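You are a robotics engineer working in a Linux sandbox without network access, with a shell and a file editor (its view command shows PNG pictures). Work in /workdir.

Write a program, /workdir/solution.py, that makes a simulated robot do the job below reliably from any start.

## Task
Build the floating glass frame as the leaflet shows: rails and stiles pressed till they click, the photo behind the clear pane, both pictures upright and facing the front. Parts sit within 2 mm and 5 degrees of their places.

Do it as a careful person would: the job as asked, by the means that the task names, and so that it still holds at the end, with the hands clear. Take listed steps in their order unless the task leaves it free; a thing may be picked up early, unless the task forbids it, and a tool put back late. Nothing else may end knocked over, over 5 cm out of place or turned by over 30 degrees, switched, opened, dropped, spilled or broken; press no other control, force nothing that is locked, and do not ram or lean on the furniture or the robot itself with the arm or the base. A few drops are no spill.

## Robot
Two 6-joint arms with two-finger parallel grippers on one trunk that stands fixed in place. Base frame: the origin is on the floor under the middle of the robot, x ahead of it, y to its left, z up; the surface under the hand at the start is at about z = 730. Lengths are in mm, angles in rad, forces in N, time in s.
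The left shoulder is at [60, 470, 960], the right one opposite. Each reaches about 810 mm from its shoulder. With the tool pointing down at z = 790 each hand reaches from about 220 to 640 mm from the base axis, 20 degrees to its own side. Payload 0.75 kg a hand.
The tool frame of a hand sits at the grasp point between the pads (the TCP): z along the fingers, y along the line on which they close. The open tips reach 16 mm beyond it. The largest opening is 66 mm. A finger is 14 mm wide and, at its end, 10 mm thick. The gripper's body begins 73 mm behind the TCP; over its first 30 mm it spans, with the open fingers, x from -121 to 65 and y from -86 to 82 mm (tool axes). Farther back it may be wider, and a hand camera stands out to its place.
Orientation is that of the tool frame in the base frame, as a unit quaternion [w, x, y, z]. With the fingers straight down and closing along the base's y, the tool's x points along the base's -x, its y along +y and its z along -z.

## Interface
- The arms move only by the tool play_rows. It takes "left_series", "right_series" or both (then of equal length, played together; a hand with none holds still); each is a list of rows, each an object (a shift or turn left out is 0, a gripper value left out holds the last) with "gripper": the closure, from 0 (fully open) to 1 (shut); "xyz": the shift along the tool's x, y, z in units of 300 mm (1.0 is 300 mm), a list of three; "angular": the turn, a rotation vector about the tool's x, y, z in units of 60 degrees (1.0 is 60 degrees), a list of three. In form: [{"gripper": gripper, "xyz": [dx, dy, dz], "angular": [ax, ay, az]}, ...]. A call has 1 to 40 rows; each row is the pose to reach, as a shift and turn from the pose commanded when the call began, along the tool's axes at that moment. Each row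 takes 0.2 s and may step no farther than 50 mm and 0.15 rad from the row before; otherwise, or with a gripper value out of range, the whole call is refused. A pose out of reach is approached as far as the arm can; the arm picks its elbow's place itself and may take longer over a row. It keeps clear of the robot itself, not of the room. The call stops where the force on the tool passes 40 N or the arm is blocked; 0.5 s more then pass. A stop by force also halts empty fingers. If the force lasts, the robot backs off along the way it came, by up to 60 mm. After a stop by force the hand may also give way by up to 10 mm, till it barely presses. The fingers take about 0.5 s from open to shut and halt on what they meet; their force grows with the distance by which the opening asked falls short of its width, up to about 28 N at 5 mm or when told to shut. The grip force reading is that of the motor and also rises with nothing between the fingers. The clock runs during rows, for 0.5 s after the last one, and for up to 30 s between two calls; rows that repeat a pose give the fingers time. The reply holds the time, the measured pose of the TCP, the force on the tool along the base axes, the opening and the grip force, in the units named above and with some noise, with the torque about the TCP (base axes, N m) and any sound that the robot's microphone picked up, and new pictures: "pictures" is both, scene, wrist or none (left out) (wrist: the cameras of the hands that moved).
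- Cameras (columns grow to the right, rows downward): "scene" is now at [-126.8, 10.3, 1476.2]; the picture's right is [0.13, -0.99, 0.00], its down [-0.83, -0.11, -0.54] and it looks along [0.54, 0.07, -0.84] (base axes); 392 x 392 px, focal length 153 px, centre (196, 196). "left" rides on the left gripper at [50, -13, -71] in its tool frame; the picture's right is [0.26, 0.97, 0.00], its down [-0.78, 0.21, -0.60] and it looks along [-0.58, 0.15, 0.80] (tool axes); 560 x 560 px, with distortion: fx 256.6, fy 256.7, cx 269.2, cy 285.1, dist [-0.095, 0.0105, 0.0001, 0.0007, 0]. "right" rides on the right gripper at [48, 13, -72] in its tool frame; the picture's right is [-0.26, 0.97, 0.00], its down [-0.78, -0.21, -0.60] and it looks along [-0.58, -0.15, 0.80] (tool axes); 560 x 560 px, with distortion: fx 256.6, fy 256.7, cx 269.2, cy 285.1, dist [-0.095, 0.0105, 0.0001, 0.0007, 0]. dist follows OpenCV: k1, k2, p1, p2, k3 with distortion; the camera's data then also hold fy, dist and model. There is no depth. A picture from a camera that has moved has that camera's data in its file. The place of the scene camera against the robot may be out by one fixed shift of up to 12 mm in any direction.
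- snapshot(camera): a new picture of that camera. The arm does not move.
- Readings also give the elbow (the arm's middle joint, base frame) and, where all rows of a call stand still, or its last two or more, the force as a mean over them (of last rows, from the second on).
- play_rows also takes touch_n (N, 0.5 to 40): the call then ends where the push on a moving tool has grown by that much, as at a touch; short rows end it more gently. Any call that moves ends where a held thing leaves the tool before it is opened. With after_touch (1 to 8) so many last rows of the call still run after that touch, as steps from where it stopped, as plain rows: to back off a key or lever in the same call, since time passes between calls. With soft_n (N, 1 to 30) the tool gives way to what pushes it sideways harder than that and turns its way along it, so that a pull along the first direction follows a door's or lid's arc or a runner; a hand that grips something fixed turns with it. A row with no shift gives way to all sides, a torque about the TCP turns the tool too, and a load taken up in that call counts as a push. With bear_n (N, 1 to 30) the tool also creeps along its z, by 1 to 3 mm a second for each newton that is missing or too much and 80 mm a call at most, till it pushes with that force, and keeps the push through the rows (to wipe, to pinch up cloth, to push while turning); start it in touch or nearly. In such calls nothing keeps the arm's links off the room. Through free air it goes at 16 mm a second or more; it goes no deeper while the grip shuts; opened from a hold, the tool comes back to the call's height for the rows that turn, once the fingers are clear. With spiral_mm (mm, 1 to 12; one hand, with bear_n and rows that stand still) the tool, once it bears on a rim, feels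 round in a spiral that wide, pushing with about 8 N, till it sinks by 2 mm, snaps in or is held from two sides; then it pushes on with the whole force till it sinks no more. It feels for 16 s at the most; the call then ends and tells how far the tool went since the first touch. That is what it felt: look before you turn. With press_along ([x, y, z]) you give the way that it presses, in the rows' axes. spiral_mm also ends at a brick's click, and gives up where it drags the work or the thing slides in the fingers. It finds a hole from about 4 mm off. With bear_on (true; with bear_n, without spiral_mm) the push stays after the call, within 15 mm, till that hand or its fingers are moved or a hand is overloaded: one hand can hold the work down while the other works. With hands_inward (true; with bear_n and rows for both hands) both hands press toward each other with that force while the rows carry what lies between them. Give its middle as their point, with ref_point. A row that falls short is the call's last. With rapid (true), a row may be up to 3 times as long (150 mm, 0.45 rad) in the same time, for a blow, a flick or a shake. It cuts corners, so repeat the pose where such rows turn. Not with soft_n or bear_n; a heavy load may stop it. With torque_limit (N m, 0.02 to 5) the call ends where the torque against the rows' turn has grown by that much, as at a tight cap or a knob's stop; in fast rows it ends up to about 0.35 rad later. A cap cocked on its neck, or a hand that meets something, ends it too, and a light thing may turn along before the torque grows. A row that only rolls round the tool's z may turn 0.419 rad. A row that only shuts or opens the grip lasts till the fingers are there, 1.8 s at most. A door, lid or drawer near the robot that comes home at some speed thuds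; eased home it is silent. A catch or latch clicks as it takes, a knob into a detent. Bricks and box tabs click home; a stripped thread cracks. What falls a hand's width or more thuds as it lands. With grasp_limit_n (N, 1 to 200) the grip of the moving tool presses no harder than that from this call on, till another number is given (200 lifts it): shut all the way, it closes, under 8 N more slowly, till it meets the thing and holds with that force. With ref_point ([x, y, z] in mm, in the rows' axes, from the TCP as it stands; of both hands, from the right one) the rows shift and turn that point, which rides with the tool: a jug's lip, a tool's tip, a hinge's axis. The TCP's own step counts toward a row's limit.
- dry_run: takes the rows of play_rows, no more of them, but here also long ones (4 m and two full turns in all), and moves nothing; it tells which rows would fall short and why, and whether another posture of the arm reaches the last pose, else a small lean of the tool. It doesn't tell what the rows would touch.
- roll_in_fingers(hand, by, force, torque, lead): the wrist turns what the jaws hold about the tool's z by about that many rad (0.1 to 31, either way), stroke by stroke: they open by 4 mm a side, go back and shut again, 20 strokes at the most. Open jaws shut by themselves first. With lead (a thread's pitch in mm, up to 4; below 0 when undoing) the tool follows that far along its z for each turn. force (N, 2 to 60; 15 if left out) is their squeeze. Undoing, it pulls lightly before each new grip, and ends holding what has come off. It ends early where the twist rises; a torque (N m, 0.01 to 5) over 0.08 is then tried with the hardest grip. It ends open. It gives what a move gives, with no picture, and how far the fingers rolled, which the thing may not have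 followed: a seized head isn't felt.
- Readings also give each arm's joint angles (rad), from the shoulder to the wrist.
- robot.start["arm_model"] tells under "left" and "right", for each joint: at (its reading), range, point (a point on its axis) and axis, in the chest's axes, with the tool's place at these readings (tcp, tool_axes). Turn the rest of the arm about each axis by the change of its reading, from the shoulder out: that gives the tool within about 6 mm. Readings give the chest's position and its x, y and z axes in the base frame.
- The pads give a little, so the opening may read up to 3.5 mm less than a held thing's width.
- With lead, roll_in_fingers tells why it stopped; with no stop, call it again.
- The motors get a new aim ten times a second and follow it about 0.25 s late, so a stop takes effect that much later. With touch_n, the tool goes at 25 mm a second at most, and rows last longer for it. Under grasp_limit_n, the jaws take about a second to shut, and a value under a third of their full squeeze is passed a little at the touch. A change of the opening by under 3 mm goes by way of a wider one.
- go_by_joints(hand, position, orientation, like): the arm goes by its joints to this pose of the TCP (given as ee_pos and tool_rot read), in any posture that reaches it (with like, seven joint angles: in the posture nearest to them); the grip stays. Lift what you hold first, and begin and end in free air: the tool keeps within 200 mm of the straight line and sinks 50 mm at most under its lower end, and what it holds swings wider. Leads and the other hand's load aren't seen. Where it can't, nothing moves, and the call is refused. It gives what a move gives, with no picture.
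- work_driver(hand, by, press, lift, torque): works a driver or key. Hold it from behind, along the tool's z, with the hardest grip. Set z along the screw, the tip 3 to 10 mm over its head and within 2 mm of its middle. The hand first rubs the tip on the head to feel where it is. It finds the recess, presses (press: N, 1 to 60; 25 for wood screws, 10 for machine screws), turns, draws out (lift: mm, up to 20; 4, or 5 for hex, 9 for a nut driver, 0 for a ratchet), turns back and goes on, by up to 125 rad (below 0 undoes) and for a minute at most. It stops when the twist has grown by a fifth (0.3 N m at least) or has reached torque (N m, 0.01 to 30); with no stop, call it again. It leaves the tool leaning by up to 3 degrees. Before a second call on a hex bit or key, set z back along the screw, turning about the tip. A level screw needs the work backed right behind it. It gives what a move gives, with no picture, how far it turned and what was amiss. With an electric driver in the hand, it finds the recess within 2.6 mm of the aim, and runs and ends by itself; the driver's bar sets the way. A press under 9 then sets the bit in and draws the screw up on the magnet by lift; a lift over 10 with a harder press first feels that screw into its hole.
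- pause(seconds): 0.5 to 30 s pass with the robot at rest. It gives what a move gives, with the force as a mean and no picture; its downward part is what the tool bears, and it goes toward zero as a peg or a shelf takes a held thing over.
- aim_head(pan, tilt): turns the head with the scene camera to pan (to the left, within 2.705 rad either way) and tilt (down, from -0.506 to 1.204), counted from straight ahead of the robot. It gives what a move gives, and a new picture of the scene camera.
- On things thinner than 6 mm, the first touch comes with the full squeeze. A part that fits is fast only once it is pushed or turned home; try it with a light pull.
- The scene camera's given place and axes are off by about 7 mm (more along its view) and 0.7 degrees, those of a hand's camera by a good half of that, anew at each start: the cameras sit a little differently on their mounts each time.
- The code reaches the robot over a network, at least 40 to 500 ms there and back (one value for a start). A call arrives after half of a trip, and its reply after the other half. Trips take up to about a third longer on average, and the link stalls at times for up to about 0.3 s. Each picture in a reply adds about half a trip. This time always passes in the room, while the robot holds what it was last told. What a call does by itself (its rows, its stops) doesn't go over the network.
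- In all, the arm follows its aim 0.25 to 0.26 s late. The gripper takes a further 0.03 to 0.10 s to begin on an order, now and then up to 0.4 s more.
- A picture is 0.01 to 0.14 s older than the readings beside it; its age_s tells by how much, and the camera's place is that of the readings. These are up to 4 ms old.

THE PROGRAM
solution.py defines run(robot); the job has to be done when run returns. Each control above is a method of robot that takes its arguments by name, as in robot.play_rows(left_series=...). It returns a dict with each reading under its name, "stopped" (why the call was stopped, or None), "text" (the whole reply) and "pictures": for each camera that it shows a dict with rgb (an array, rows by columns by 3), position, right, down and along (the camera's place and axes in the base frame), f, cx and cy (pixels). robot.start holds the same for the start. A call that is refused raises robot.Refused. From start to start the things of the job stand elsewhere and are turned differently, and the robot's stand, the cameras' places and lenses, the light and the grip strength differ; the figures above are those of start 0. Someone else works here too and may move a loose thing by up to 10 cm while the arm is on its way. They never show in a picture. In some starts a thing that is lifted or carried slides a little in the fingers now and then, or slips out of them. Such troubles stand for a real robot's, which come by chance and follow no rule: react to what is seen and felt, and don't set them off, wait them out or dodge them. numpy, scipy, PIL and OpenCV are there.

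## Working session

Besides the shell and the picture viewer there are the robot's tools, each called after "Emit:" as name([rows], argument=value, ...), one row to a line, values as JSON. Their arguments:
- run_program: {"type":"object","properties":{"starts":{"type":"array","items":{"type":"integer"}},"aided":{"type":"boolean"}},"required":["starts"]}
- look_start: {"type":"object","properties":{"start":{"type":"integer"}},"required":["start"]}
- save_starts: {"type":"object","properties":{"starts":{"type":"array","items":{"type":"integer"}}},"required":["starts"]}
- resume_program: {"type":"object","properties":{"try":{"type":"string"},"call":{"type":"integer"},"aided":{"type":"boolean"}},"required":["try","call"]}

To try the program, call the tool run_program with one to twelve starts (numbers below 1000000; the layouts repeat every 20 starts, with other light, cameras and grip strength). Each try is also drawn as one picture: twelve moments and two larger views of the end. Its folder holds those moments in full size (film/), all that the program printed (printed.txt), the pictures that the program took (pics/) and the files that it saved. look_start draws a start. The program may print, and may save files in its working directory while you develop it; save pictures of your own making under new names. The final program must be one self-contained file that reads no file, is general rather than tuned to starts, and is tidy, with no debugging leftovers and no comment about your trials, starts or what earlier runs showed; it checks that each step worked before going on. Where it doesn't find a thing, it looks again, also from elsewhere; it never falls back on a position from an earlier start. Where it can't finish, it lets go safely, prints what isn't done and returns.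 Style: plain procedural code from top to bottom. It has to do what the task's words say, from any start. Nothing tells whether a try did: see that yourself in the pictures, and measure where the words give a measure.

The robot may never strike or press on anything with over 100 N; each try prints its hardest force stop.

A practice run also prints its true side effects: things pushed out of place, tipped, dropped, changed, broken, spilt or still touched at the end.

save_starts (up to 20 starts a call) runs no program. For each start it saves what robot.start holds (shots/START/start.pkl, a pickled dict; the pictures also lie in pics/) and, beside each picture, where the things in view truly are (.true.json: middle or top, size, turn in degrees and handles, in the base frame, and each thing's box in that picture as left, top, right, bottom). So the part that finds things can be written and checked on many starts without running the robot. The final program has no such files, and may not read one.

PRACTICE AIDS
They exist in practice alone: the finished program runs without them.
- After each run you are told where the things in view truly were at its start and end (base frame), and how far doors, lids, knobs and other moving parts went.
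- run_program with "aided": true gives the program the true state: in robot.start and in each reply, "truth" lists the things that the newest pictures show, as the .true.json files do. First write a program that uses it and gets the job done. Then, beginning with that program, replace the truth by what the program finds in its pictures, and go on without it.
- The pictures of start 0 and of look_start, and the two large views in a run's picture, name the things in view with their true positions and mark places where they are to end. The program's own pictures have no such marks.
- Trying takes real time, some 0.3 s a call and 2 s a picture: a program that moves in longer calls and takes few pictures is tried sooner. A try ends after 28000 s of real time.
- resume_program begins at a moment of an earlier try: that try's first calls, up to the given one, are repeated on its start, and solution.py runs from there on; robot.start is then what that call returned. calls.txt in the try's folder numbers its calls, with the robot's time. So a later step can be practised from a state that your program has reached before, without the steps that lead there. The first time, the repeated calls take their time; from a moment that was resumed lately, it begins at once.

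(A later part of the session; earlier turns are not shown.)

```bash
cd /workdir && cat src/3vis.py src/4arm.py
```

```text
# ---------------------------------------------------------------- fitting shapes to the edges in pictures


def node(T, cov=None, parent=None, form=None):
    """A pose on a parent node, with its covariance and the shape that it carries."""
    return {"T": T, "cov": cov, "parent": parent, "shape": form}


def chain(n):
    return [] if n is None else chain(n["parent"]) + [n]


def where(n):
    return n["T"] if n["parent"] is None else where(n["parent"]) @ n["T"]


def camera_pose(picture):
    axes = np.c_[picture["right"], picture["down"], picture["along"]]
    return pose(picture["position"], Rotation.from_matrix(axes).as_matrix())


def make_view(picture, camera_node):
    return {"image": cv2.GaussianBlur(picture["rgb"].astype(np.float32), (0, 0), .5) + 12, "node": camera_node,
            "f": np.array([picture["f"], picture.get("fy", picture["f"])]),
            "centre": np.array([picture["cx"], picture["cy"]]) - .5, "dist": np.array(picture.get("dist", np.zeros(5)))}


def project(view, points):
    """Pixels of points given in the camera's frame; far off the picture for what it cannot see."""
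    xy = points[:, :2] / np.maximum(points[:, 2:], 1e-3)
    r2 = np.sum(xy * xy, axis=1, keepdims=True)
    k1, k2, p1, p2 = view["dist"][:4]
    bent = xy * (1 + k1 * r2 + k2 * r2 * r2) + 2 * xy * (xy @ [p2, p1])[:, None] + r2 * [p2, p1]
    return np.where(r2 < 4.5, bent * view["f"] + view["centre"], -1e4)


def in_picture(view, pixels):
    return (pixels > 5).all(1) & (pixels < view["image"].shape[0] - 6).all(1)


def cast(things, origin, rays):
    """What rays from a point meet first: distance, material, surface normal and index of the thing."""
    count = len(rays)
    depth, material = np.full(count, np.inf), np.full(count, UNKNOWN)
    normal, owner = np.zeros((count, 3)), np.full(count, -1)
    for index, thing in enumerate(things):
        T, form = where(thing), thing["shape"]
        start, ways = apply(inv(T), origin), rays @ T[:3, :3]
        planes = form["planes"].transpose(1, 0, 2)
        slope = planes[..., :3] @ ways.T
        slope[slope == 0] = 1e-9
        reach = (planes[..., 3] - planes[..., :3] @ start)[..., None] / slope
        entries = np.where(slope < 0, reach, -np.inf)
        enter, leave = entries.max(0), np.where(slope > 0, reach, np.inf).min(0)
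        enter[(enter > leave) | (enter < 1)] = np.inf
        distance = enter.min(0)
        nearer = np.flatnonzero(distance < depth)
        block = enter[:, nearer].argmin(0)
        depth[nearer], owner[nearer] = distance[nearer], index
        material[nearer] = form["materials"][block]
        normal[nearer] = planes[entries[:, block, nearer].argmax(0), block, :3] @ T[:3, :3].T
        if form["hollow"] is not None:
            spot = start + ways[nearer] * distance[nearer, None]
            inside = ((spot > form["hollow"][0] + .02) & (spot < form["hollow"][1] - .02)).all(1)
            material[nearer[inside]] = HOLLOW
    return depth, material, normal, owner


def in_sight(view, things, points):
    """Which of the points lie in the picture with none of the things before them."""
    camera = where(view["node"])
    rays = points - camera[:3, 3]
    depth = cast(things, camera[:3, 3], unit(rays))[0]
    return in_picture(view, project(view, apply(inv(camera), points))) & (depth > np.linalg.norm(rays, axis=1) - 2)


def visible_edges(view, things):
    """Points on the things' edges that the view should show, with the step in colour to expect at each."""
    camera = where(view["node"])
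    parts = []
    for index, thing in enumerate(things):
        T, form = where(thing), thing["shape"]
        points, tangents = apply(T, form["points"]), form["tangents"] @ T[:3, :3].T
        sideways = unit(np.cross(points - camera[:3, 3], tangents))
        probe = np.full(len(points), .8 if form["materials"][0] == GLASS else .05)
        parts.append((points + form["radii"][:, None] * sideways, tangents, sideways, np.abs(form["radii"]), probe,
                      np.full(len(points), index), form["lines"] + 1000 * index))
    parts = [np.concatenate(p) for p in zip(*parts)]
    shown = in_picture(view, project(view, apply(inv(camera), parts[0])))
    points, tangents, sideways, radius, probe, owner, line = (p[shown] for p in parts)
    pixels = project(view, apply(inv(camera), points))
    along = project(view, apply(inv(camera), points + .1 * tangents)) - pixels
    rays = points - camera[:3, 3]
    distance = np.linalg.norm(rays, axis=1)
    aside = sideways * (probe * distance / view["f"][0] + .25 * radius)[:, None]
    (da, ma, na, oa), (db, mb, nb, ob) = (cast(things, camera[:3, 3], unit(rays + s * aside)) for s in (1, -1))
    slack = 1 + 3 * radius + 2 * probe
    keep = (np.minimum(da, db) > distance - slack) & (ma != HAND) & (mb != HAND)
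    keep &= np.linalg.norm(along, axis=1) * distance / view["f"][0] > .02
    keep &= ((oa == owner) & (da < distance + 2 * slack)) | ((ob == owner) & (db < distance + 2 * slack))
    keep &= ((ma != mb) | (np.sum(na * nb, axis=1) < .8)) & ((ma != HOLLOW) | (mb != HOLLOW))
    step = COLOURS[ma] - COLOURS[mb]
    step -= .7 * step.mean(1, keepdims=True)
    green = (ma == GLASS).astype(float) - (mb == GLASS)
    step = np.where(green[:, None] != 0, green[:, None] * [-1.6, 1.1, .5], unit(step))
    signed = ma != mb
    step[~signed] = 3 ** -.5
    edges = {"points": points, "pixels": pixels, "across": unit(along[:, ::-1] * [-1, 1]), "owner": owner,
             "line": line, "signed": signed, "plain": signed & ~FAINT[ma, mb] & ~FAINT[mb, ma], "step": step}
    return {key: value[keep] for key, value in edges.items()}


def edge_candidates(view, edges, reach):
    """For each edge point the best colour steps across it within reach: their offsets (px) and strengths."""
    offsets = np.arange(-reach - 2, reach + 2.1, .5)
    across = edges["across"]
    profile = 0
    for slide in (-1.5, 0, 1.5):
        at = edges["pixels"] + slide * across[:, ::-1] * [-1, 1]
        grid = (at[:, None] + offsets[None, :, None] * across[:, None]).astype(np.float32)
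        profile = profile + cv2.remap(view["image"], grid, None, cv2.INTER_CUBIC, borderMode=cv2.BORDER_REPLICATE) / 3
    rise = profile[:, 4:] - profile[:, :-4]
    level = (profile[:, 4:] + profile[:, :-4]) / 2
    contrast = np.einsum("nsc,nc->ns", rise / level, edges["step"])
    slope = np.einsum("nsc,nc->ns", rise, edges["step"] / level.mean(1))
    flip = np.where(edges["signed"][:, None], 1, np.sign(contrast))
    contrast, slope = contrast * flip, slope * flip
    left, mid, right = slope[:, :-2], slope[:, 1:-1], slope[:, 2:]
    peak = np.where((mid > left) & (mid >= right), np.maximum(contrast[:, 1:-1], 0), 0)
    best = np.argsort(-peak, axis=1)[:, :2 + int(reach // 3)]
    left, mid, right, peak = (np.take_along_axis(a, best, 1) for a in (left, mid, right, peak))
    place = offsets[3:-3][best] + .25 * (left - right) / np.minimum(left - 2 * mid + right, -1e-9)
    return np.where(peak > 0, place, 0), peak ** 2 / (peak ** 2 + .12 ** 2) * np.where(edges["signed"], 1, .6)[:, None]


def edge_jacobian(view, edges, things, free):
    """How far each edge point moves across its edge (px) when the free nodes move."""
    camera = where(view["node"])
    local = apply(inv(camera), edges["points"])
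    gradient = np.stack([np.sum((project(view, local + .01 * axis) - edges["pixels"]) * edges["across"], axis=1) / .01
                         for axis in (X, Y, Z)], axis=1) @ camera[:3, :3].T
    J = np.zeros((len(local), 6 * len(free)))
    for k, n in enumerate(free):
        carries = np.array([any(n is c for c in chain(t)) for t in things], float)[edges["owner"]]
        carries -= any(n is c for c in chain(view["node"]))
        T = where(n)
        g = gradient @ T[:3, :3] * carries[:, None]
        J[:, 6 * k:6 * k + 6] = np.c_[g, np.cross(apply(inv(T), edges["points"]), g)]
    return J


def edge_trust(lines):
    """The weight of each edge point: points on one line share much of their error."""
    _, line, members = np.unique(lines, return_inverse=True, return_counts=True)
    return 1 / (.3 ** 2 + members[line] * .2 ** 2)


def agreement(residuals, place, strength, width):
    """Per point and candidate: how well it bears out the given offsets of the edge points."""
    return strength * np.exp(-.5 * ((residuals[..., None] - place) / width) ** 2)


def coarse_search(J, place, strength, mean, cov):
    """The change of the poses that most edge points agree on, by sampling ever closer to the best samples."""
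    pick = RNG.permutation(len(J))[:300]
    J, place, strength = J[pick], place[pick], strength[pick]
    root = np.linalg.cholesky(cov)
    _, effect, ways = np.linalg.svd(J @ root, full_matrices=False)
    ways = root @ ways[:int(np.clip(np.sum(effect > 8), 1, 14))].T
    grid = np.arange(-70, 70.1, .5)
    centre, scatter = np.zeros(ways.shape[1]), np.eye(ways.shape[1])
    for width in (4, 3, 2.5, 2, 1.6, 1.3, 1.1, 1):
        table = np.log1p(4 * agreement(grid[:, None], place, strength, width).max(2)).T.astype(np.float32)
        trials = centre + RNG.standard_normal((1500, len(centre))) @ np.linalg.cholesky(scatter).T
        trials[0], trials[1] = centre, 0
        cells = np.clip(np.rint((trials @ (J @ ways).T + J @ mean + 70) * 2), 0, len(grid) - 1).astype(int)
        cost = 1.5 * np.sum(trials ** 2, axis=1) - table[np.arange(len(J)), cells].sum(1) * 260 / max(len(J), 100)
        best = trials[np.argsort(cost)[:40]]
        centre = best[:10].mean(0)
        scatter = .8 * np.cov(best.T) + .1 * scatter
    return mean + ways @ best[0]


def joint_covariance(nodes):
    cov = np.zeros((6 * len(nodes),) * 2)
    for k, n in enumerate(nodes):
        cov[6 * k:6 * k + 6, 6 * k:6 * k + 6] = n["cov"]
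    return cov


def fit(views, things, free):
    """Move the free nodes so that the things' edges lie on the pictures' edges; update their covariances.

    Returns for each thing how many of its edge points were found, how many should show, and how many might."""
    start, prior = [n["T"] for n in free], joint_covariance(free)
    precision, reach = np.linalg.inv(prior), None
    while reach != 3:
        found = [(v, e) for v in views for e in [visible_edges(v, things)] if len(e["owner"])]
        if not found:
            return np.zeros((len(things), 3))
        J = np.vstack([edge_jacobian(v, e, things, free) for v, e in found])
        if reach is None:
            reach = int(np.clip(2.5 * np.sqrt(np.percentile(np.sum(J @ prior * J, axis=1), 90)), 5, 60))
        else:
            reach = 14 if reach > 20 else 5 if reach > 5 else 3
        place, strength = (np.vstack(a) for a in zip(*[edge_candidates(v, e, reach) for v, e in found]))
        trust = np.concatenate([edge_trust(e["line"]) for _, e in found])
        back = np.concatenate([twist(inv(n["T"]) @ T) for n, T in zip(free, start)])
        change = coarse_search(J, place, strength, back, prior) if reach > 5 else np.zeros(len(back))
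        for width in (2.5, 2, 1.5, 1.2, 1, 1, .8, .8) if reach > 3 else (.8, .7, .6, .6, .6):
            votes = agreement(J @ change, place, strength, width)
            total = votes.sum(1) + 1e-9
            weight = total / (total + .25) * trust
            information = precision + J.T @ (J * weight[:, None])
            change = np.linalg.solve(information, precision @ back + J.T @ (weight * (votes * place).sum(1) / total))
        for k, n in enumerate(free):
            n["T"] = n["T"] @ from_twist(change[6 * k:6 * k + 6])
    cov = np.linalg.inv(information)
    for k, n in enumerate(free):
        n["cov"] = cov[6 * k:6 * k + 6, 6 * k:6 * k + 6]
    owner, signed, plain = (np.concatenate([e[key] for _, e in found]) for key in ("owner", "signed", "plain"))
    hit = signed & (agreement(J @ change, place, strength, .8).max(1) > .2)
    return np.stack([np.bincount(owner[m], minlength=len(things)) for m in (hit, hit | plain, signed)], axis=1)


def save(nodes):
    return [(n, n["T"], n["cov"]) for n in nodes]


def restore(saved, doubt=1):
    for n, T, cov in saved:
        n["T"], n["cov"] = T, cov * doubt ** 2


def best_fit(views, things, free, good, doubts=(1, 2, 4)):
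    """Fit again, trusting the present poses ever less, until the counts are good; keep the best fit."""
    before, tries = save(free), []
    for doubt in doubts:
        restore(before, doubt)
        counts = fit(views, things, free)
        tries.append((good(counts), counts[:, 0].sum() * doubt ** -.03, counts, save(free)))
        if tries[-1][0]:
            break
    _, _, counts, after = max(tries, key=lambda t: t[:2])
    restore(after)
    return counts


# ---------------------------------------------------------------- the arms: geometry and what is learnt of it

SHOULDERS = {"left": shift(60, 470, 960), "right": shift(60, -470, 960)}
LINKS = [(2, 0, 0), (1, 0, 0), (1, 60, 300), (2, 0, 300), (1, 0, 0), (2, 0, 0)]    # axis, offset along x and z
UPPER_ARM, FOREARM, TOOL = np.hypot(60, 300), 300, shift(z=199.8)
LOWEST, HIGHEST = np.array([-1.9, -1.3, .42, -2.85, .28, -2.85]), np.array([1.9, 1.12, 2.75, 2.85, 2.05, 2.85])
RESTING = {"left": np.array([-.15, -.45, 1.9, 0, 1.5, 0]), "right": np.array([.15, -.45, 1.9, 0, 1.5, 0])}
STIFFNESS = np.array([150, 230, 280, 70, 90, 8])    # of the joints, in N m a radian
WORK_CENTRE = shift(500, 0, 760)
# How an arm may differ from its readings: joint offsets, bending under its weight, joint errors that change on the
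# way, the pose of its stand against the plinth, and the pose of the tool on the wrist.
WANDER = np.radians([.1, .12, .15, .3, .3, .3])
ARM_DOUBT = np.r_[np.radians([.7, .7, .9, 2, 2, 3]), np.radians([0, .3, .5, 1.5, 1.5, 0]), WANDER,
                  12, 12, 4, np.radians([.1, .1, 1.2]), 3, 3, 3, np.radians([1, 1, 1])] + 1e-6
ARM, THING = {}, {}


def frames(geometry, q):
    """The frames of the six joints and of the tool."""
    T, poses = geometry[0], []
    for (axis, x, z), c, s in zip(LINKS, np.cos(q), np.sin(q)):
        T = T @ np.array([[c, -s, 0, x], [s, c, 0, 0], [0, 0, 1, z], [0, 0, 0, 1]] if axis == 2 else
                         [[c, 0, s, x], [0, 1, 0, 0], [-s, 0, c, z], [0, 0, 0, 1]])
        poses.append(T)
    return poses + [T @ geometry[1]]


def angles(geometry, T):
    """The joint angles that put the tool at T, or as near to it as the arm reaches."""
    T = inv(geometry[0]) @ T @ inv(geometry[1])
    x, y, z = T[:3, 3]
    reach = min(np.sqrt(x * x + y * y + z * z), UPPER_ARM + FOREARM - .01)
    upper, lower = (np.arccos(np.clip((a * a + reach * reach - b * b) / (2 * a * reach), -1, 1))
                    for a, b in ((UPPER_ARM, FOREARM), (FOREARM, UPPER_ARM)))
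    heading, lean = np.arctan2(y, x), np.arctan2(np.hypot(x, y), z)
    M = (turn(Z, np.degrees(heading)) @ turn(Y, np.degrees(lean + lower))).T @ T
    shoulder = lean - upper - np.arctan2(60, 300)
    return np.array([heading, shoulder, lean + lower - shoulder, np.arctan2(M[1, 2], M[0, 2]),
                     np.arccos(np.clip(M[2, 2], -1, 1)), np.arctan2(M[2, 1], -M[2, 0])])


def nominal(hand):
    return SHOULDERS[hand], TOOL


def learnt(hand, errors):
    return WORK_CENTRE @ from_twist(errors[18:24]) @ inv(WORK_CENTRE) @ SHOULDERS[hand], TOOL @ from_twist(errors[24:])


def bend(hand, q, errors):
    """True joint angles less those that are read."""
    joints = frames(nominal(hand), q)
    weight = apply(joints[-1], [0, 0, -110])
    load = [np.cross(weight - T[:3, 3], -Z) @ T[:3, axis] / 300 for T, (axis, _, _) in zip(joints, LINKS)]
    return errors[:6] + errors[6:12] * load + errors[12:18]


def as_read(hand, q):
    read = q
    for _ in range(3):
        read = q - bend(hand, read, ARM[hand]["errors"])
    return read


def true_tool(hand, errors):
    read = ARM[hand]["read"]
    return frames(learnt(hand, errors), read + bend(hand, read, errors))[-1]


def tool(hand):
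    return ARM[hand]["tool"]["T"]


def posture(hand, T):
    """True joint angles for a tool pose, or None where it is not well within reach."""
    q = angles(ARM[hand]["geometry"], T)
    return q if (q > LOWEST).all() and (q < HIGHEST).all() else None


def take_reading(hand, T=None):
    """Bring an arm's true posture up to date, with a newly read tool pose if there is one."""
    arm = ARM[hand]
    if T is not None:
        read = angles(nominal(hand), T)
        keep = np.exp(-np.abs(read - arm.get("read", read)).sum() / 1.5)
        fade = np.r_[np.ones(12), np.full(6, keep), np.ones(12)]
        arm["read"], arm["errors"], arm["doubt"] = read, arm["errors"] * fade, arm["doubt"] * np.outer(fade, fade)
        arm["doubt"][12:18, 12:18] += np.diag(WANDER ** 2) * (1 - keep ** 2)
    arm["geometry"] = learnt(hand, arm["errors"])
    arm["q"] = arm["read"] + bend(hand, arm["read"], arm["errors"])
    arm["tool"]["T"] = frames(arm["geometry"], arm["q"])[-1]


def predict_tool(hand):
    """Give the tool's node the covariance that the arm's errors imply; return their effect on the tool."""
    arm = ARM[hand]
    arm["doubt"] += np.diag(np.r_[np.zeros(12), WANDER * .15, .1, .1, .05, 0, 0, 2e-4, np.zeros(6)] ** 2)
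    back = inv(tool(hand))
    effect = np.stack([twist(back @ true_tool(hand, arm["errors"] + 1e-4 * e)) / 1e-4 for e in np.eye(30)], axis=1)
    arm["tool"]["cov"] = effect @ arm["doubt"] @ effect.T + spread(.02, .01)
    return effect, arm["tool"]["cov"]


def learn_arm(hand, effect, prior):
    """Kalman step: take over into the arm's errors what the pictures made of the tool's node."""
    arm = ARM[hand]
    gain = arm["doubt"] @ effect.T @ np.linalg.inv(prior)
    for _ in range(3):
        arm["errors"] = arm["errors"] + gain @ twist(inv(true_tool(hand, arm["errors"])) @ tool(hand))
    arm["doubt"] = arm["doubt"] - gain @ (prior - arm["tool"]["cov"]) @ gain.T
    take_reading(hand)


# ---------------------------------------------------------------- keeping clear of things


def body(solids):
    """Solids made ready for distance queries: their planes, and points along their edges."""
    ends = np.array(solids)[:, CORNER_PAIRS].reshape(-1, 2, 3)
    counts = np.minimum(np.linalg.norm(ends[:, 0] - ends[:, 1], axis=1) // 14, 14).astype(int) + 2
    edge = np.repeat(np.arange(len(ends)), counts)
    share = (np.arange(len(edge)) - (np.cumsum(counts) - counts)[edge]) / (counts[edge] - 1)
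    points = ends[edge, 0] + share[:, None] * (ends[edge, 1] - ends[edge, 0])
    return planes_of(solids).transpose(1, 0, 2).astype(np.float32), np.unique(points, axis=0)


def distance(points, planes):
    """A lower bound on the least distance between some points and some solids."""
    if not len(points):
        return np.inf
    return float((planes[..., :3] @ points.T.astype(np.float32) - planes[..., 3:]).max(0).min())


def held(hand):
    return [name for name, thing in THING.items() if thing["parent"] is ARM[hand]["tool"]]


def bulk(name, T=None):
    return [apply(where(THING[name]) if T is None else T, solid) for solid in SHAPES[name]["bulk"]]


def carried(hand):
    """The hand and what it holds, in the tool's frame."""
    return hand_solids(ARM[hand]["opening"]) + [s for name in held(hand) for s in bulk(name, THING[name]["T"])]


def arm_solids(hand, q):
    joints = frames(ARM[hand]["geometry"], q)
    return [apply(joints[1], box(-45, 105, -45, 45, 0, 345)), apply(joints[2], box(-45, 45, -45, 45, 0, 335))] + \
           [apply(joints[-1], solid) for solid in carried(hand)]


def surroundings(without=()):
    """The robot's own stand, the table, the leaflet, whatever lies beside the board, and the things not in a hand."""
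    solids = [box(-400, 190, -650, 650, 0, 836), box(-260, -100, -70, 70, 0, 1600)]
    solids += [apply(T, box(-190, 70, -70, 70, -130, 45)) for T in SHOULDERS.values()]
    solids.append(box(0, 1500, -1500, 1500, 0, BOARD_TOP - 9))
    if "board" in THING:
        beyond = [box(250, 900, -1500, 1500, -9, 275), box(50, 900, -1500, -450, -9, 45)]
        solids += [apply(where(THING["board"]), solid) for solid in beyond]
    return solids + [s for name in THING if name not in [*without, *held("left"), *held("right")] for s in bulk(name)]


def obstacles(hand, without=(), extra=()):
    return body(surroundings(without) + arm_solids(OTHER[hand], ARM[OTHER[hand]]["q"]) + list(extra))


def clearance(hand, q, mover, world):
    """The least distance between the world and the arm with the mover on its wrist."""
    joints = frames(ARM[hand]["geometry"], q)
    near = apply(inv(joints[-1]), world[1])
    forearm = joints[2][:3, 3] + np.outer(np.arange(7) * 50, joints[2][:3, 2])
    return min(distance(apply(joints[-1], mover[1]), world[0]), distance(forearm, world[0]) - 50,
               distance(near[np.sum(near * near, axis=1) < 290 ** 2], mover[0]))


def way_length(a, b):
    return float(np.linalg.norm((a - b) * [550, 550, 400, 170, 230, 140]))


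def route(hand, goal, margin=30):
    """A short way of postures to the goal that gains room as it leaves either end; None if there is none."""
    arm = ARM[hand]
    mover, world = body(carried(hand)), obstacles(hand)
    stops = [arm["q"], goal]
    room = [clearance(hand, q, mover, world) for q in stops]
    for q in stops[:2] * 40:
        T = frames(arm["geometry"], q)[-1]
        out = shift(*RNG.normal([-15, 0, 70], [35, 35, 55])) @ T @ shift(z=-RNG.uniform(0, 70))
        stops.append(posture(hand, out) if RNG.random() < .7 else
                     np.clip((stops[0] + goal) / 2 + RNG.normal([0, -.3, 0, 0, .1, 0], .35), LOWEST, HIGHEST))
    stops = [q for q in stops if q is not None]
    known = {}

    def is_free(leg):
        if leg not in known:
            a, b = stops[leg[0]], stops[leg[1]]
            samples = np.linspace(a, b, int(way_length(a, b) / 22) + 2)[1:]
            known[leg] = all(clearance(hand, q, mover, world) >=
                             min(margin, *(r - 3 + .1 * way_length(q, end) for r, end in zip(room, stops)))
                             for q in samples[RNG.permutation(len(samples))])
        return known[leg]

    length = np.array([[way_length(a, b) for b in stops] for a in stops])
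    ways = [(0, *via, 1) for n in range(3) for via in itertools.permutations(range(2, len(stops)), n)]
    for way in sorted(ways, key=lambda w: sum(length[leg] + 30 for leg in zip(w, w[1:]))):
        legs = list(zip(way, way[1:]))
        if all(known.get(leg, True) for leg in legs) and all(map(is_free, legs[::2] + legs[1::2])):
            return [stops[k] for k in way]
    return None


# ---------------------------------------------------------------- moving

ROBOT = {}


class Trouble(Exception):
    """A step did not work out."""


def call(control, **arguments):
    """Use one of the robot's controls and take its readings."""
    reply = getattr(ROBOT["robot"], control)(**arguments)
    note_readings(reply)
    for line in reply["text"].splitlines():
        if line.startswith("heard"):
            ROBOT["clicks"] += line.count("snap") + line.count("click") - line.count("pop")
    return reply


def note_readings(reply):
    for hand in HANDS:
        if hand + "_ee_pos" in reply:
            w, x, y, z = reply[hand + "_tool_rot"]
            take_reading(hand, pose(reply[hand + "_ee_pos"], Rotation.from_quat([x, y, z, w]).as_matrix()))
            ARM[hand]["opening"] = reply[hand + "_opening"]


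def lead(hand, read, side):
    """How far the command must lie beyond a posture, against sag and friction, when the joints turn to this side."""
    reach = np.hypot(*(frames(nominal(hand), read)[-1] - SHOULDERS[hand])[:2, 3])
    return np.radians([0, (290 - reach) / 370, .3, 0, -.15, 0] + side * [.1, .35 + reach / 880, .21, .13, .1, .16])


def send(hand, commands, **options):
    """Command the arm to postures, one a row. Returns the reply, in which a row that fell short counts as a stop."""
    arm = ARM[hand]
    poses = [frames(nominal(hand), arm["command"])[-1]]
    for a, b in zip([arm["command"], *commands], commands):
        mm, degrees = apart(poses[-1], frames(nominal(hand), b)[-1])
        parts = int(max(mm / 46, degrees / 7.8, np.abs(b - a).max() / .25)) + 1
        poses += [frames(nominal(hand), q)[-1] for q in np.linspace(a, b, parts + 1)[1:]]
    for first in range(0, len(poses) - 1, 40):
        steps = [twist(inv(poses[first]) @ T) for T in poses[first + 1:first + 41]]
        rows = [{"xyz": (d[:3] / 300).tolist(), "angular": (d[3:] / (np.pi / 3)).tolist()} for d in steps]
        reply = call("play_rows", **{hand + "_series": rows}, **options)
        if reply["stopped"] or "out of reach" in reply["text"]:
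            arm["command"] = arm["read"] + lead(hand, arm["read"], np.zeros(6))
            return reply
    arm["command"] = commands[-1]
    return reply


def play(hand, postures, touching=False, **options):
    """Lead the arm through true postures, one a row. The joints end unstrained, so that they do not creep."""
    arm = ARM[hand]
    commands, last, side = [], arm["read"], arm["side"]
    for read in [as_read(hand, q) for q in postures]:
        turning = np.abs(read - last) > np.radians([.03, .04, .05, .12, .12, .12])
        side, last = np.where(turning, np.sign(read - last), side), np.where(turning, read, last)
        commands.append(read + lead(hand, read, side))
    commands += [commands[-1], read + lead(hand, read, .4 * side)]
    reply = send(hand, commands, **options)
    if arm["command"] is commands[-1] and not touching:    # what the arm missed by is made up for from now on
        arm["command"] = arm["read"] + lead(hand, arm["read"], .4 * side)
    arm["side"] = side
    return reply


def bear(hand, steps, spot, jiggle=0.0):
    """Push through a spot of the tool's frame, in steps of (tool pose, force), one a row; then ease off.

    The soft joints are strained so as to give just that force. Jiggling them frees them of their friction."""
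    commands = []
    for k, (T, force) in enumerate(steps):
        q = angles(ARM[hand]["geometry"], T)
        joints, read = frames(ARM[hand]["geometry"], q), as_read(hand, q)
        torque = np.array([np.cross(apply(T, spot) - J[:3, 3], force) @ J[:3, axis] / 1000
                           for J, (axis, _, _) in zip(joints, LINKS)])
        side = np.sign(angles(ARM[hand]["geometry"], shift(z=-1) @ T) - q)
        side = jiggle * RNG.choice([-1, 1], 6) if jiggle and k < len(steps) - 2 else side
        commands.append(read + lead(hand, read, side) + torque / STIFFNESS)
    reply = send(hand, commands)
    ARM[hand]["side"] = side
    return reply


def ease_off(hand):
    """Take the strain out of an arm where it stands."""
    read = ARM[hand]["read"]
    send(hand, list(np.linspace(ARM[hand]["command"], read + lead(hand, read, .4 * ARM[hand]["side"]), 4)[1:]))


def paced(hand, stops, pace):
    """Postures along a way, a row apart, that start and end slowly."""
    fine = np.vstack([np.linspace(a, b, 10, endpoint=False) for a, b in zip(stops, stops[1:])] + [stops[-1]])
    poses = [frames(ARM[hand]["geometry"], q)[-1] for q in fine]
    cost = np.cumsum([0] + [np.max(np.divide(apart(a, b), [pace, pace / 6])) + 1e-6 for a, b in zip(poses, poses[1:])])
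    t = np.linspace(0, 1, int(1.2 * cost[-1]) + 3)[1:]
    at = (t - .25 * np.sin(2 * np.pi * t) / (2 * np.pi)) * cost[-1]
    return np.stack([np.interp(at, cost, joint) for joint in fine.T], axis=1)


def make_way(hand, postures):
    """Take the other arm aside if it is empty and near where this one is to go."""
    other = OTHER[hand]
    coming = body([solid for q in postures for solid in arm_solids(hand, q)])
    if not held(other) and clearance(other, ARM[other]["q"], body(carried(other)), coming) < 45:
        travel(other, RESTING[other])


def travel(hand, goal):
    """Go to a posture through free air."""
    stops = route(hand, goal)
    if stops is None and goal is not RESTING[hand] and not held(OTHER[hand]):
        travel(OTHER[hand], RESTING[OTHER[hand]])
    stops = stops or route(hand, goal) or route(hand, goal, 12)
    if stops is None:
        raise Trouble(f"the {hand} arm finds no free way")
    reply = play(hand, paced(hand, stops, 34 if held(hand) else 42))
    if reply["stopped"]:
        raise Trouble(f"the {hand} arm was stopped: {reply['stopped']}")


def glide(hand, goal, pace=12.0, **options):
    """Take the tool along a straight line, by pace mm a row."""
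    start = tool(hand)
    d = twist(inv(start) @ goal)
    rows = int(np.max(np.divide(apart(start, goal), [pace, pace / 4]))) + 1
    return play(hand, [angles(ARM[hand]["geometry"], start @ from_twist(d * (k + 1) / rows)) for k in range(rows)],
                **options)


def settle(hand, goal, spots=((0, 0, 0),), within=(1, 1, 1.5), tries=4):
    """Correct the tool in free air till some spots (in its frame) are within so many mm along x, y and z."""
    for _ in range(tries):
        if (np.abs(apply(tool(hand), spots) - apply(goal, spots)) < within).all():
            return True
        glide(hand, goal)
    return bool((np.abs(apply(tool(hand), spots) - apply(goal, spots)) < within).all())


def set_grip(hand, opening, **options):
    return call("play_rows", **{hand + "_series": [{"gripper": float(np.clip(1 - opening / 66, 0, 1))}]}, **options)
```

```bash
cd /workdir && cat src/5see.py
```

```text
# ---------------------------------------------------------------- looking


def calibrate_camera(hand, picture):
    """Where the camera truly sits on the hand, from the two fingers in its picture."""
    fingers = [node(shift(y=side * ARM[hand]["opening"] / 2), form=finger_shape(side)) for side in (-1, 1)]
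    s = -1 if hand == "left" else 1
    axes = {"right": [-s * .256, .967, 0], "down": [-.776, -s * .205, -.598], "along": [-.577, -s * .153, .802]}
    camera = node(camera_pose({"position": [48.4, s * 12.9, -72.1], **axes}), spread((5, 5, 7), .3))
    best_fit([make_view(picture, camera)], fingers, [camera], lambda c: c[:, 0].sum() > .75 * c[:, 1].sum(),
             (1, 1, 1, 1.3, 1.3, 1.6))
    ARM[hand]["camera"] = node(camera["T"], parent=ARM[hand]["tool"])
    ARM[hand]["mount as read"] = inv(frames(nominal(hand), ARM[hand]["read"])[-1]) @ camera_pose(picture)
    ARM[hand]["view"] = make_view(picture, ARM[hand]["camera"])


def robot_nodes():
    """The robot, as things that hide others."""
    nodes = [node(np.eye(4), form=shape([(s, HAND) for s in surroundings()[:4]]))]
    for hand, arm in ARM.items():
        links = [apply(inv(tool(hand)), solid) for solid in arm_solids(hand, arm["q"])[:2]]
        nodes.append(node(np.eye(4), None, arm["tool"],
                          shape([(s, HAND) for s in hand_solids(arm["opening"], 1.5) + links])))
    return nodes


def loosen(name, mm, degrees):
    """Allow for a thing having moved: anyhow in a hand, else on the surface that bears it."""
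    thing = THING[name]
    flat = 1 if thing["parent"] is not None else np.array([1, 1, .1])
    thing["cov"] = thing["cov"] + spread(mm * flat, degrees * (1.1 - flat if np.ndim(flat) else 1), where(thing))


def shows(count):
    """Whether enough of a thing's expected edge points were found."""
    return count[0] >= 15 and count[0] >= .5 * count[1]


def snapshots(hands):
    for hand in hands:
        picture = call("snapshot", camera=hand)["pictures"][hand]
        take_reading(hand, camera_pose(picture) @ inv(ARM[hand]["mount as read"]))
        ARM[hand]["view"] = make_view(picture, ARM[hand]["camera"])
    return [ARM[hand]["view"] for hand in hands]


def interpret(views, wanted=()):
    """Fit arms and things to the views. Returns, by name, the found and the expected edge points of each thing."""
    names = list(THING)
    for name in names:
        if name in held("left") + held("right"):
            loosen(name, .3, .3)
        elif THING[name]["parent"] is not THING["plinth"]:
            loosen(name, *((.02, .01) if name == "plinth" else (.3, .15)))
    priors = {hand: predict_tool(hand) for hand in HANDS}
    before = {name: save([THING[name]]) for name in names}
    free = [ARM[hand]["tool"] for hand in HANDS] + list(THING.values())

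    def good(counts):
        return shows(counts.sum(0)) and all(shows(counts[names.index(name)]) for name in wanted)

    counts = best_fit(views, list(THING.values()) + robot_nodes(), free, good, (1, 1.5, 2.5, 4))
    for name, count in zip(names, counts):
        near = min(apart(where(view["node"]), where(THING[name]))[0] for view in views) < 380
        if not (shows(count) and (near or name in [*wanted, "board"])):
            restore(before[name])
    for hand in HANDS:
        if shows(counts.sum(0)) and counts[:, 0].sum() > 60:
            learn_arm(hand, *priors[hand])
        take_reading(hand)
    return dict(zip(names, counts))


def look(hands, wanted=()):
    """Take new pictures with these hands. Returns whether they show the wanted things where they were expected."""
    counts = interpret(snapshots(hands), wanted)
    return all(shows(counts[name]) for name in wanted)


def dark_patches(view, hiding, region, size, patch, colour, count, least):
    """Poses of the rectangles of a given size that stand out darkest in a colour in a level region, best first."""
    cell = 4
    xs, ys = (np.arange(-s / 2, s / 2, cell) for s in size)
    grid = np.stack([*np.meshgrid(xs, ys, indexing="ij"), np.zeros((len(xs), len(ys)))], axis=2)
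    points = apply(region, grid.reshape(-1, 3))
    pixels = project(view, apply(inv(where(view["node"])), points)).reshape(len(xs), len(ys), 2).astype(np.float32)
    light = cv2.remap(np.log(view["image"]) @ np.float32(colour), pixels, None, cv2.INTER_LINEAR)
    seen = in_sight(view, hiding, points).reshape(light.shape)
    if seen.sum() < 100:
        return []
    light[~seen] = np.median(light[seen])
    half = int(np.hypot(*patch) / 2 + 24) // cell
    offsets = np.stack(np.mgrid[-half:half + 1, -half:half + 1], axis=2) * cell
    yaws, scores = np.arange(-90, 90, 5), []
    for yaw in yaws:
        local = offsets @ turn(Z, yaw)[:2, :2]
        beyond = (np.abs(local) - np.divide(patch, 2)).max(2)
        rim = (beyond > 6) & (beyond < 22)
        inside, *sides = (cv2.filter2D(light, -1, (m / m.sum()).astype(np.float32))
                          for m in (beyond < 0, rim & (local[..., 0] > 0), rim & (local[..., 0] < 0)))
        scores.append((np.min(sides, axis=0) + np.mean(sides, axis=0)) / 2 - inside)
    best, turned = np.max(scores, axis=0), np.argmax(scores, axis=0)
    found = []
    while len(found) < count and best.max() > least:
        at = np.unravel_index(best.argmax(), best.shape)
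        T = pose(grid[at]) @ turn(Z, yaws[turned[at]])
        found.append(region @ T)
        best[(np.abs(apply(inv(T), grid)[..., :2]) < np.multiply(patch, .8) + 6).all(2)] = 0
    return found


def find_kit(picture):
    """Find the plinth and the board with its stands in a picture of the scene camera."""
    view, tries = make_view(picture, node(camera_pose(picture))), []
    hiding, top = robot_nodes(), BOARD_TOP + PLINTH_HEIGHT
    for T in dark_patches(view, hiding, shift(520, 0, top), (640, 1000), (110, 220), (-1, 2.5, -1), 3, .1) * 2:
        kit = {"plinth": node(T, spread((8, 8, 6), (.3, .3, 3)), form=SHAPES["plinth"])}
        kit["board"] = node(shift(-50, 0, -PLINTH_HEIGHT), spread((15, 15, .1), (0, 0, 1.5)), kit["plinth"],
                            SHAPES["board"])
        for name, (x, y) in STANDS.items():
            kit[name] = node(shift(x, y, 4) @ turn(Y, -1.2), spread((.7, 2, .5), (.2, 1.2, .4)), kit["board"], SHAPES[name])
        counts = fit([view], list(kit.values()) + hiding, [kit["plinth"], kit["board"]])
        tries.append((np.sum(counts @ [3, -2, 0]), shows(counts[0]), kit))
    _, found, kit = max(tries, key=lambda t: t[0], default=(0, False, None))
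    if found:
        T = kit["plinth"]["T"]
        kit["plinth"]["T"] = shift(T[0, 3], T[1, 3], top) @ turn(Z, np.degrees(np.arctan2(T[1, 0], T[0, 0])))
        kit["plinth"]["cov"] = spread(.05, .02)
        kit["board"].update(T=where(kit["board"]), parent=None, cov=spread((6, 6, .3), (.05, .05, 1)))
        THING.update(kit)
    return found


def black_patches(view):
    """Where a view shows what may be rails or stiles lying on the board, other than those that are known."""
    region, hiding = where(THING["board"]) @ shift(z=14), list(THING.values()) + robot_nodes()
    known = body([s for name in THING if name != "board" for s in bulk(name)] + bulk("board")[1:])[0]
    return [T for T in dark_patches(view, hiding, region, (360, 810), (30, 134), (1, .5, -.5), 6, .45)
            if distance(T[None, :3, 3], known) > 16]


def end_match(view, stile, others):
    """How well the colours around a stile's two ends agree with its tenon and dowel, from 0 to 2."""
    camera, score = where(view["node"]), 0
    grid = np.mgrid[-15:16, -15:16].reshape(2, -1).T
    for end in apply(where(stile), [[0, 0, -6], [0, 0, STILE_LENGTH + 5]]):
        points = end + grid @ camera[:3, :2].T
        pixels = project(view, apply(inv(camera), points)).astype(np.float32)
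        material = cast([stile] + others, camera[:3, 3], unit(points - camera[:3, 3]))[1].reshape(31, 31)
        light = cv2.erode(np.isin(material, (PALE, BOARD, UNKNOWN)).astype(np.uint8), np.ones((5, 5)))
        used = (light.ravel() > 0) & in_picture(view, pixels)
        pale = cv2.GaussianBlur((material == PALE).astype(float), (0, 0), 1).ravel()[used]
        if pale.sum() > 8:
            colour = np.log(cv2.remap(view["image"], pixels[None], None, cv2.INTER_LINEAR)[0][used])
            terms = np.c_[colour, grid[used], np.ones(len(pale))]
            score += 1 - np.var(terms @ np.linalg.lstsq(terms, pale, rcond=None)[0] - pale) / np.var(pale)
    return score


def identify(view, patch):
    """Which black part lies at a patch: its node, or None where the view does not tell for sure."""
    others = list(THING.values()) + robot_nodes()
    ends = apply(patch, box(-10, 10, -74, 74, 0, 10))
    if in_sight(view, others, ends).sum() < 7 or apart(where(view["node"]), patch)[0] > 400:
        return None
    parts, counts = [], []
    for form, lie in LYING:
        T = patch @ shift(z=-14) @ lie
        parts.append(node(T, spread((6, 6, .4), (.3, .3, 3), T), form=form))
        counts.append(best_fit([view], parts[-1:] + others, parts[-1:], lambda c: c[0, 0] > .9 * c[0, 1], (1, 1.6))[0])
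    (bottom, top, stile), (found, expected, possible) = parts, np.transpose(counts) + 1e-3
    flipped = node(stile["T"] @ shift(z=STILE_LENGTH) @ turn(Y, 180), stile["cov"], form=STILE)
    matches = [end_match(view, guess, others) for guess in (stile, flipped)]
    if found[2] > .75 * expected[2] and max(matches) > 1.1:
        return (stile, flipped)[int(np.argmax(matches))] if abs(matches[0] - matches[1]) > .3 else None
    if found[0] > .8 * possible[0] and found[0] > 80:
        return bottom
    if found[1] > .88 * expected[1] and found[1] > 50 and found[2] < .82 * expected[2] and found[0] < .65 * possible[0]:
        return top
    return None


def view_from(hand, T):
    """The view that the hand's camera would have with the tool at T, and the hand that would be in it."""
    base = node(T, spread(2, .7))
    return ({**ARM[hand]["view"], "node": node(ARM[hand]["camera"]["T"], parent=base)},
            node(np.eye(4), None, base, ARM[hand]["open hand"]))


def go_and_face(hand, spot, distances, worth, extra=()):
    """Take an empty hand to where its camera gets the view of a spot that is worth the most."""
    if ARM[hand]["opening"] < 60:
        set_grip(hand, 66)
    mover, world = body(carried(hand)), obstacles(hand, extra=extra)
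    candidates = []
    for _ in range(2500):
        T = pose(spot) @ aim(RNG.uniform(-180, 180), RNG.uniform(0, 85), RNG.uniform(-180, 180))
        candidates.append(posture(hand, T @ shift(RNG.uniform(-10, 60), 0, -RNG.uniform(*distances))))
    candidates = [q for q in candidates if q is not None]
    candidates.sort(key=lambda q: way_length(q, ARM[hand]["q"]) * RNG.uniform(.3, 1))
    free = list(itertools.islice((q for q in candidates if clearance(hand, q, mover, world) > 30), 40))
    if not free:
        raise Trouble(f"the {hand} hand finds no place to look from")
    scores = [worth(*view_from(hand, frames(ARM[hand]["geometry"], q)[-1])) - way_length(q, ARM[hand]["q"]) / 5000
              for q in free]
    travel(hand, free[int(np.argmax(scores))])


def overlook(hand, patch):
    """Go to where the hand's camera shows a patch of the board whole, with what lies around it and the plinth."""
    spot = patch[:3, 3]
    whole = apply(patch, RNG.uniform(-1, 1, (80, 3)) * [28, 95, 14])
    area = spot + RNG.uniform(-1, 1, (80, 3)) * [100, 130, 0]
    anchor = apply(where(THING["plinth"]), SHAPES["plinth"]["points"][::12] * [1, 1, 0])
    hiding = list(THING.values()) + robot_nodes()[2 - HANDS.index(hand):][:1]

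    def worth(view, own_hand):
        steep = -unit(spot - where(view["node"])[:3, 3])[2]
        shares = [in_sight(view, hiding + [own_hand], points).mean() for points in (whole, area, anchor)]
        return np.dot(shares, [3, 1, .4]) + steep

    go_and_face(hand, spot, (170, 260), worth)


def search_board():
    """Find the rails and stiles that are not known, looking closely at one dark patch after the other."""
    hands = [hand for hand in HANDS if not held(hand)]
    hints = black_patches(make_view(*scene_picture()))
    for attempt in range(14):
        if all(name in THING for name in RAILS + STILES):
            return
        board = where(THING["board"])
        hint = hints.pop(0) if hints else board @ shift(RNG.uniform(-110, 20), (250, -250, 0)[attempt % 3], 14)
        hand = min(hands, key=lambda h: apart(SHOULDERS[h], hint)[0])
        overlook(hand, hint)
        view, = snapshots([hand])
        interpret([view])
        patches = black_patches(view)
        for patch in patches + patches[::-1]:
            hints = [T for T in hints if apart(T, patch)[0] > 35]
            if any(apart(patch, pose(bulk(name)[0].mean(0)))[0] < 30 for name in THING):
                continue
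            part = identify(view, patch)
            wanting = [name for name in RAILS + STILES if part and name not in THING and SHAPES[name] is part["shape"]]
            if wanting:
                THING[wanting[0]] = part
            else:
                hints.append(patch)
    raise Trouble("not all rails and stiles are to be found")


def scene_picture():
    picture = call("snapshot", camera="scene")["pictures"]["scene"]
    return picture, node(camera_pose(picture))


def get_bearings(robot):
    """Calibrate the cameras and find every part."""
    ROBOT.update(robot=robot, clicks=0)
    THING.clear()
    for hand in HANDS:
        ARM[hand] = {"errors": np.zeros(30), "doubt": np.diag(ARM_DOUBT ** 2), "tool": node(np.eye(4)),
                     "side": np.zeros(6), "open hand": shape([(s, HAND) for s in hand_solids(66, 1.5)])}
    note_readings(robot.start)
    for hand in HANDS:
        ARM[hand]["command"] = ARM[hand]["read"] + lead(hand, ARM[hand]["read"], np.zeros(6))
        calibrate_camera(hand, robot.start["pictures"][hand])
    if not find_kit(robot.start["pictures"]["scene"]):
        raise Trouble("the plinth is not to be seen")
    search_board()
```

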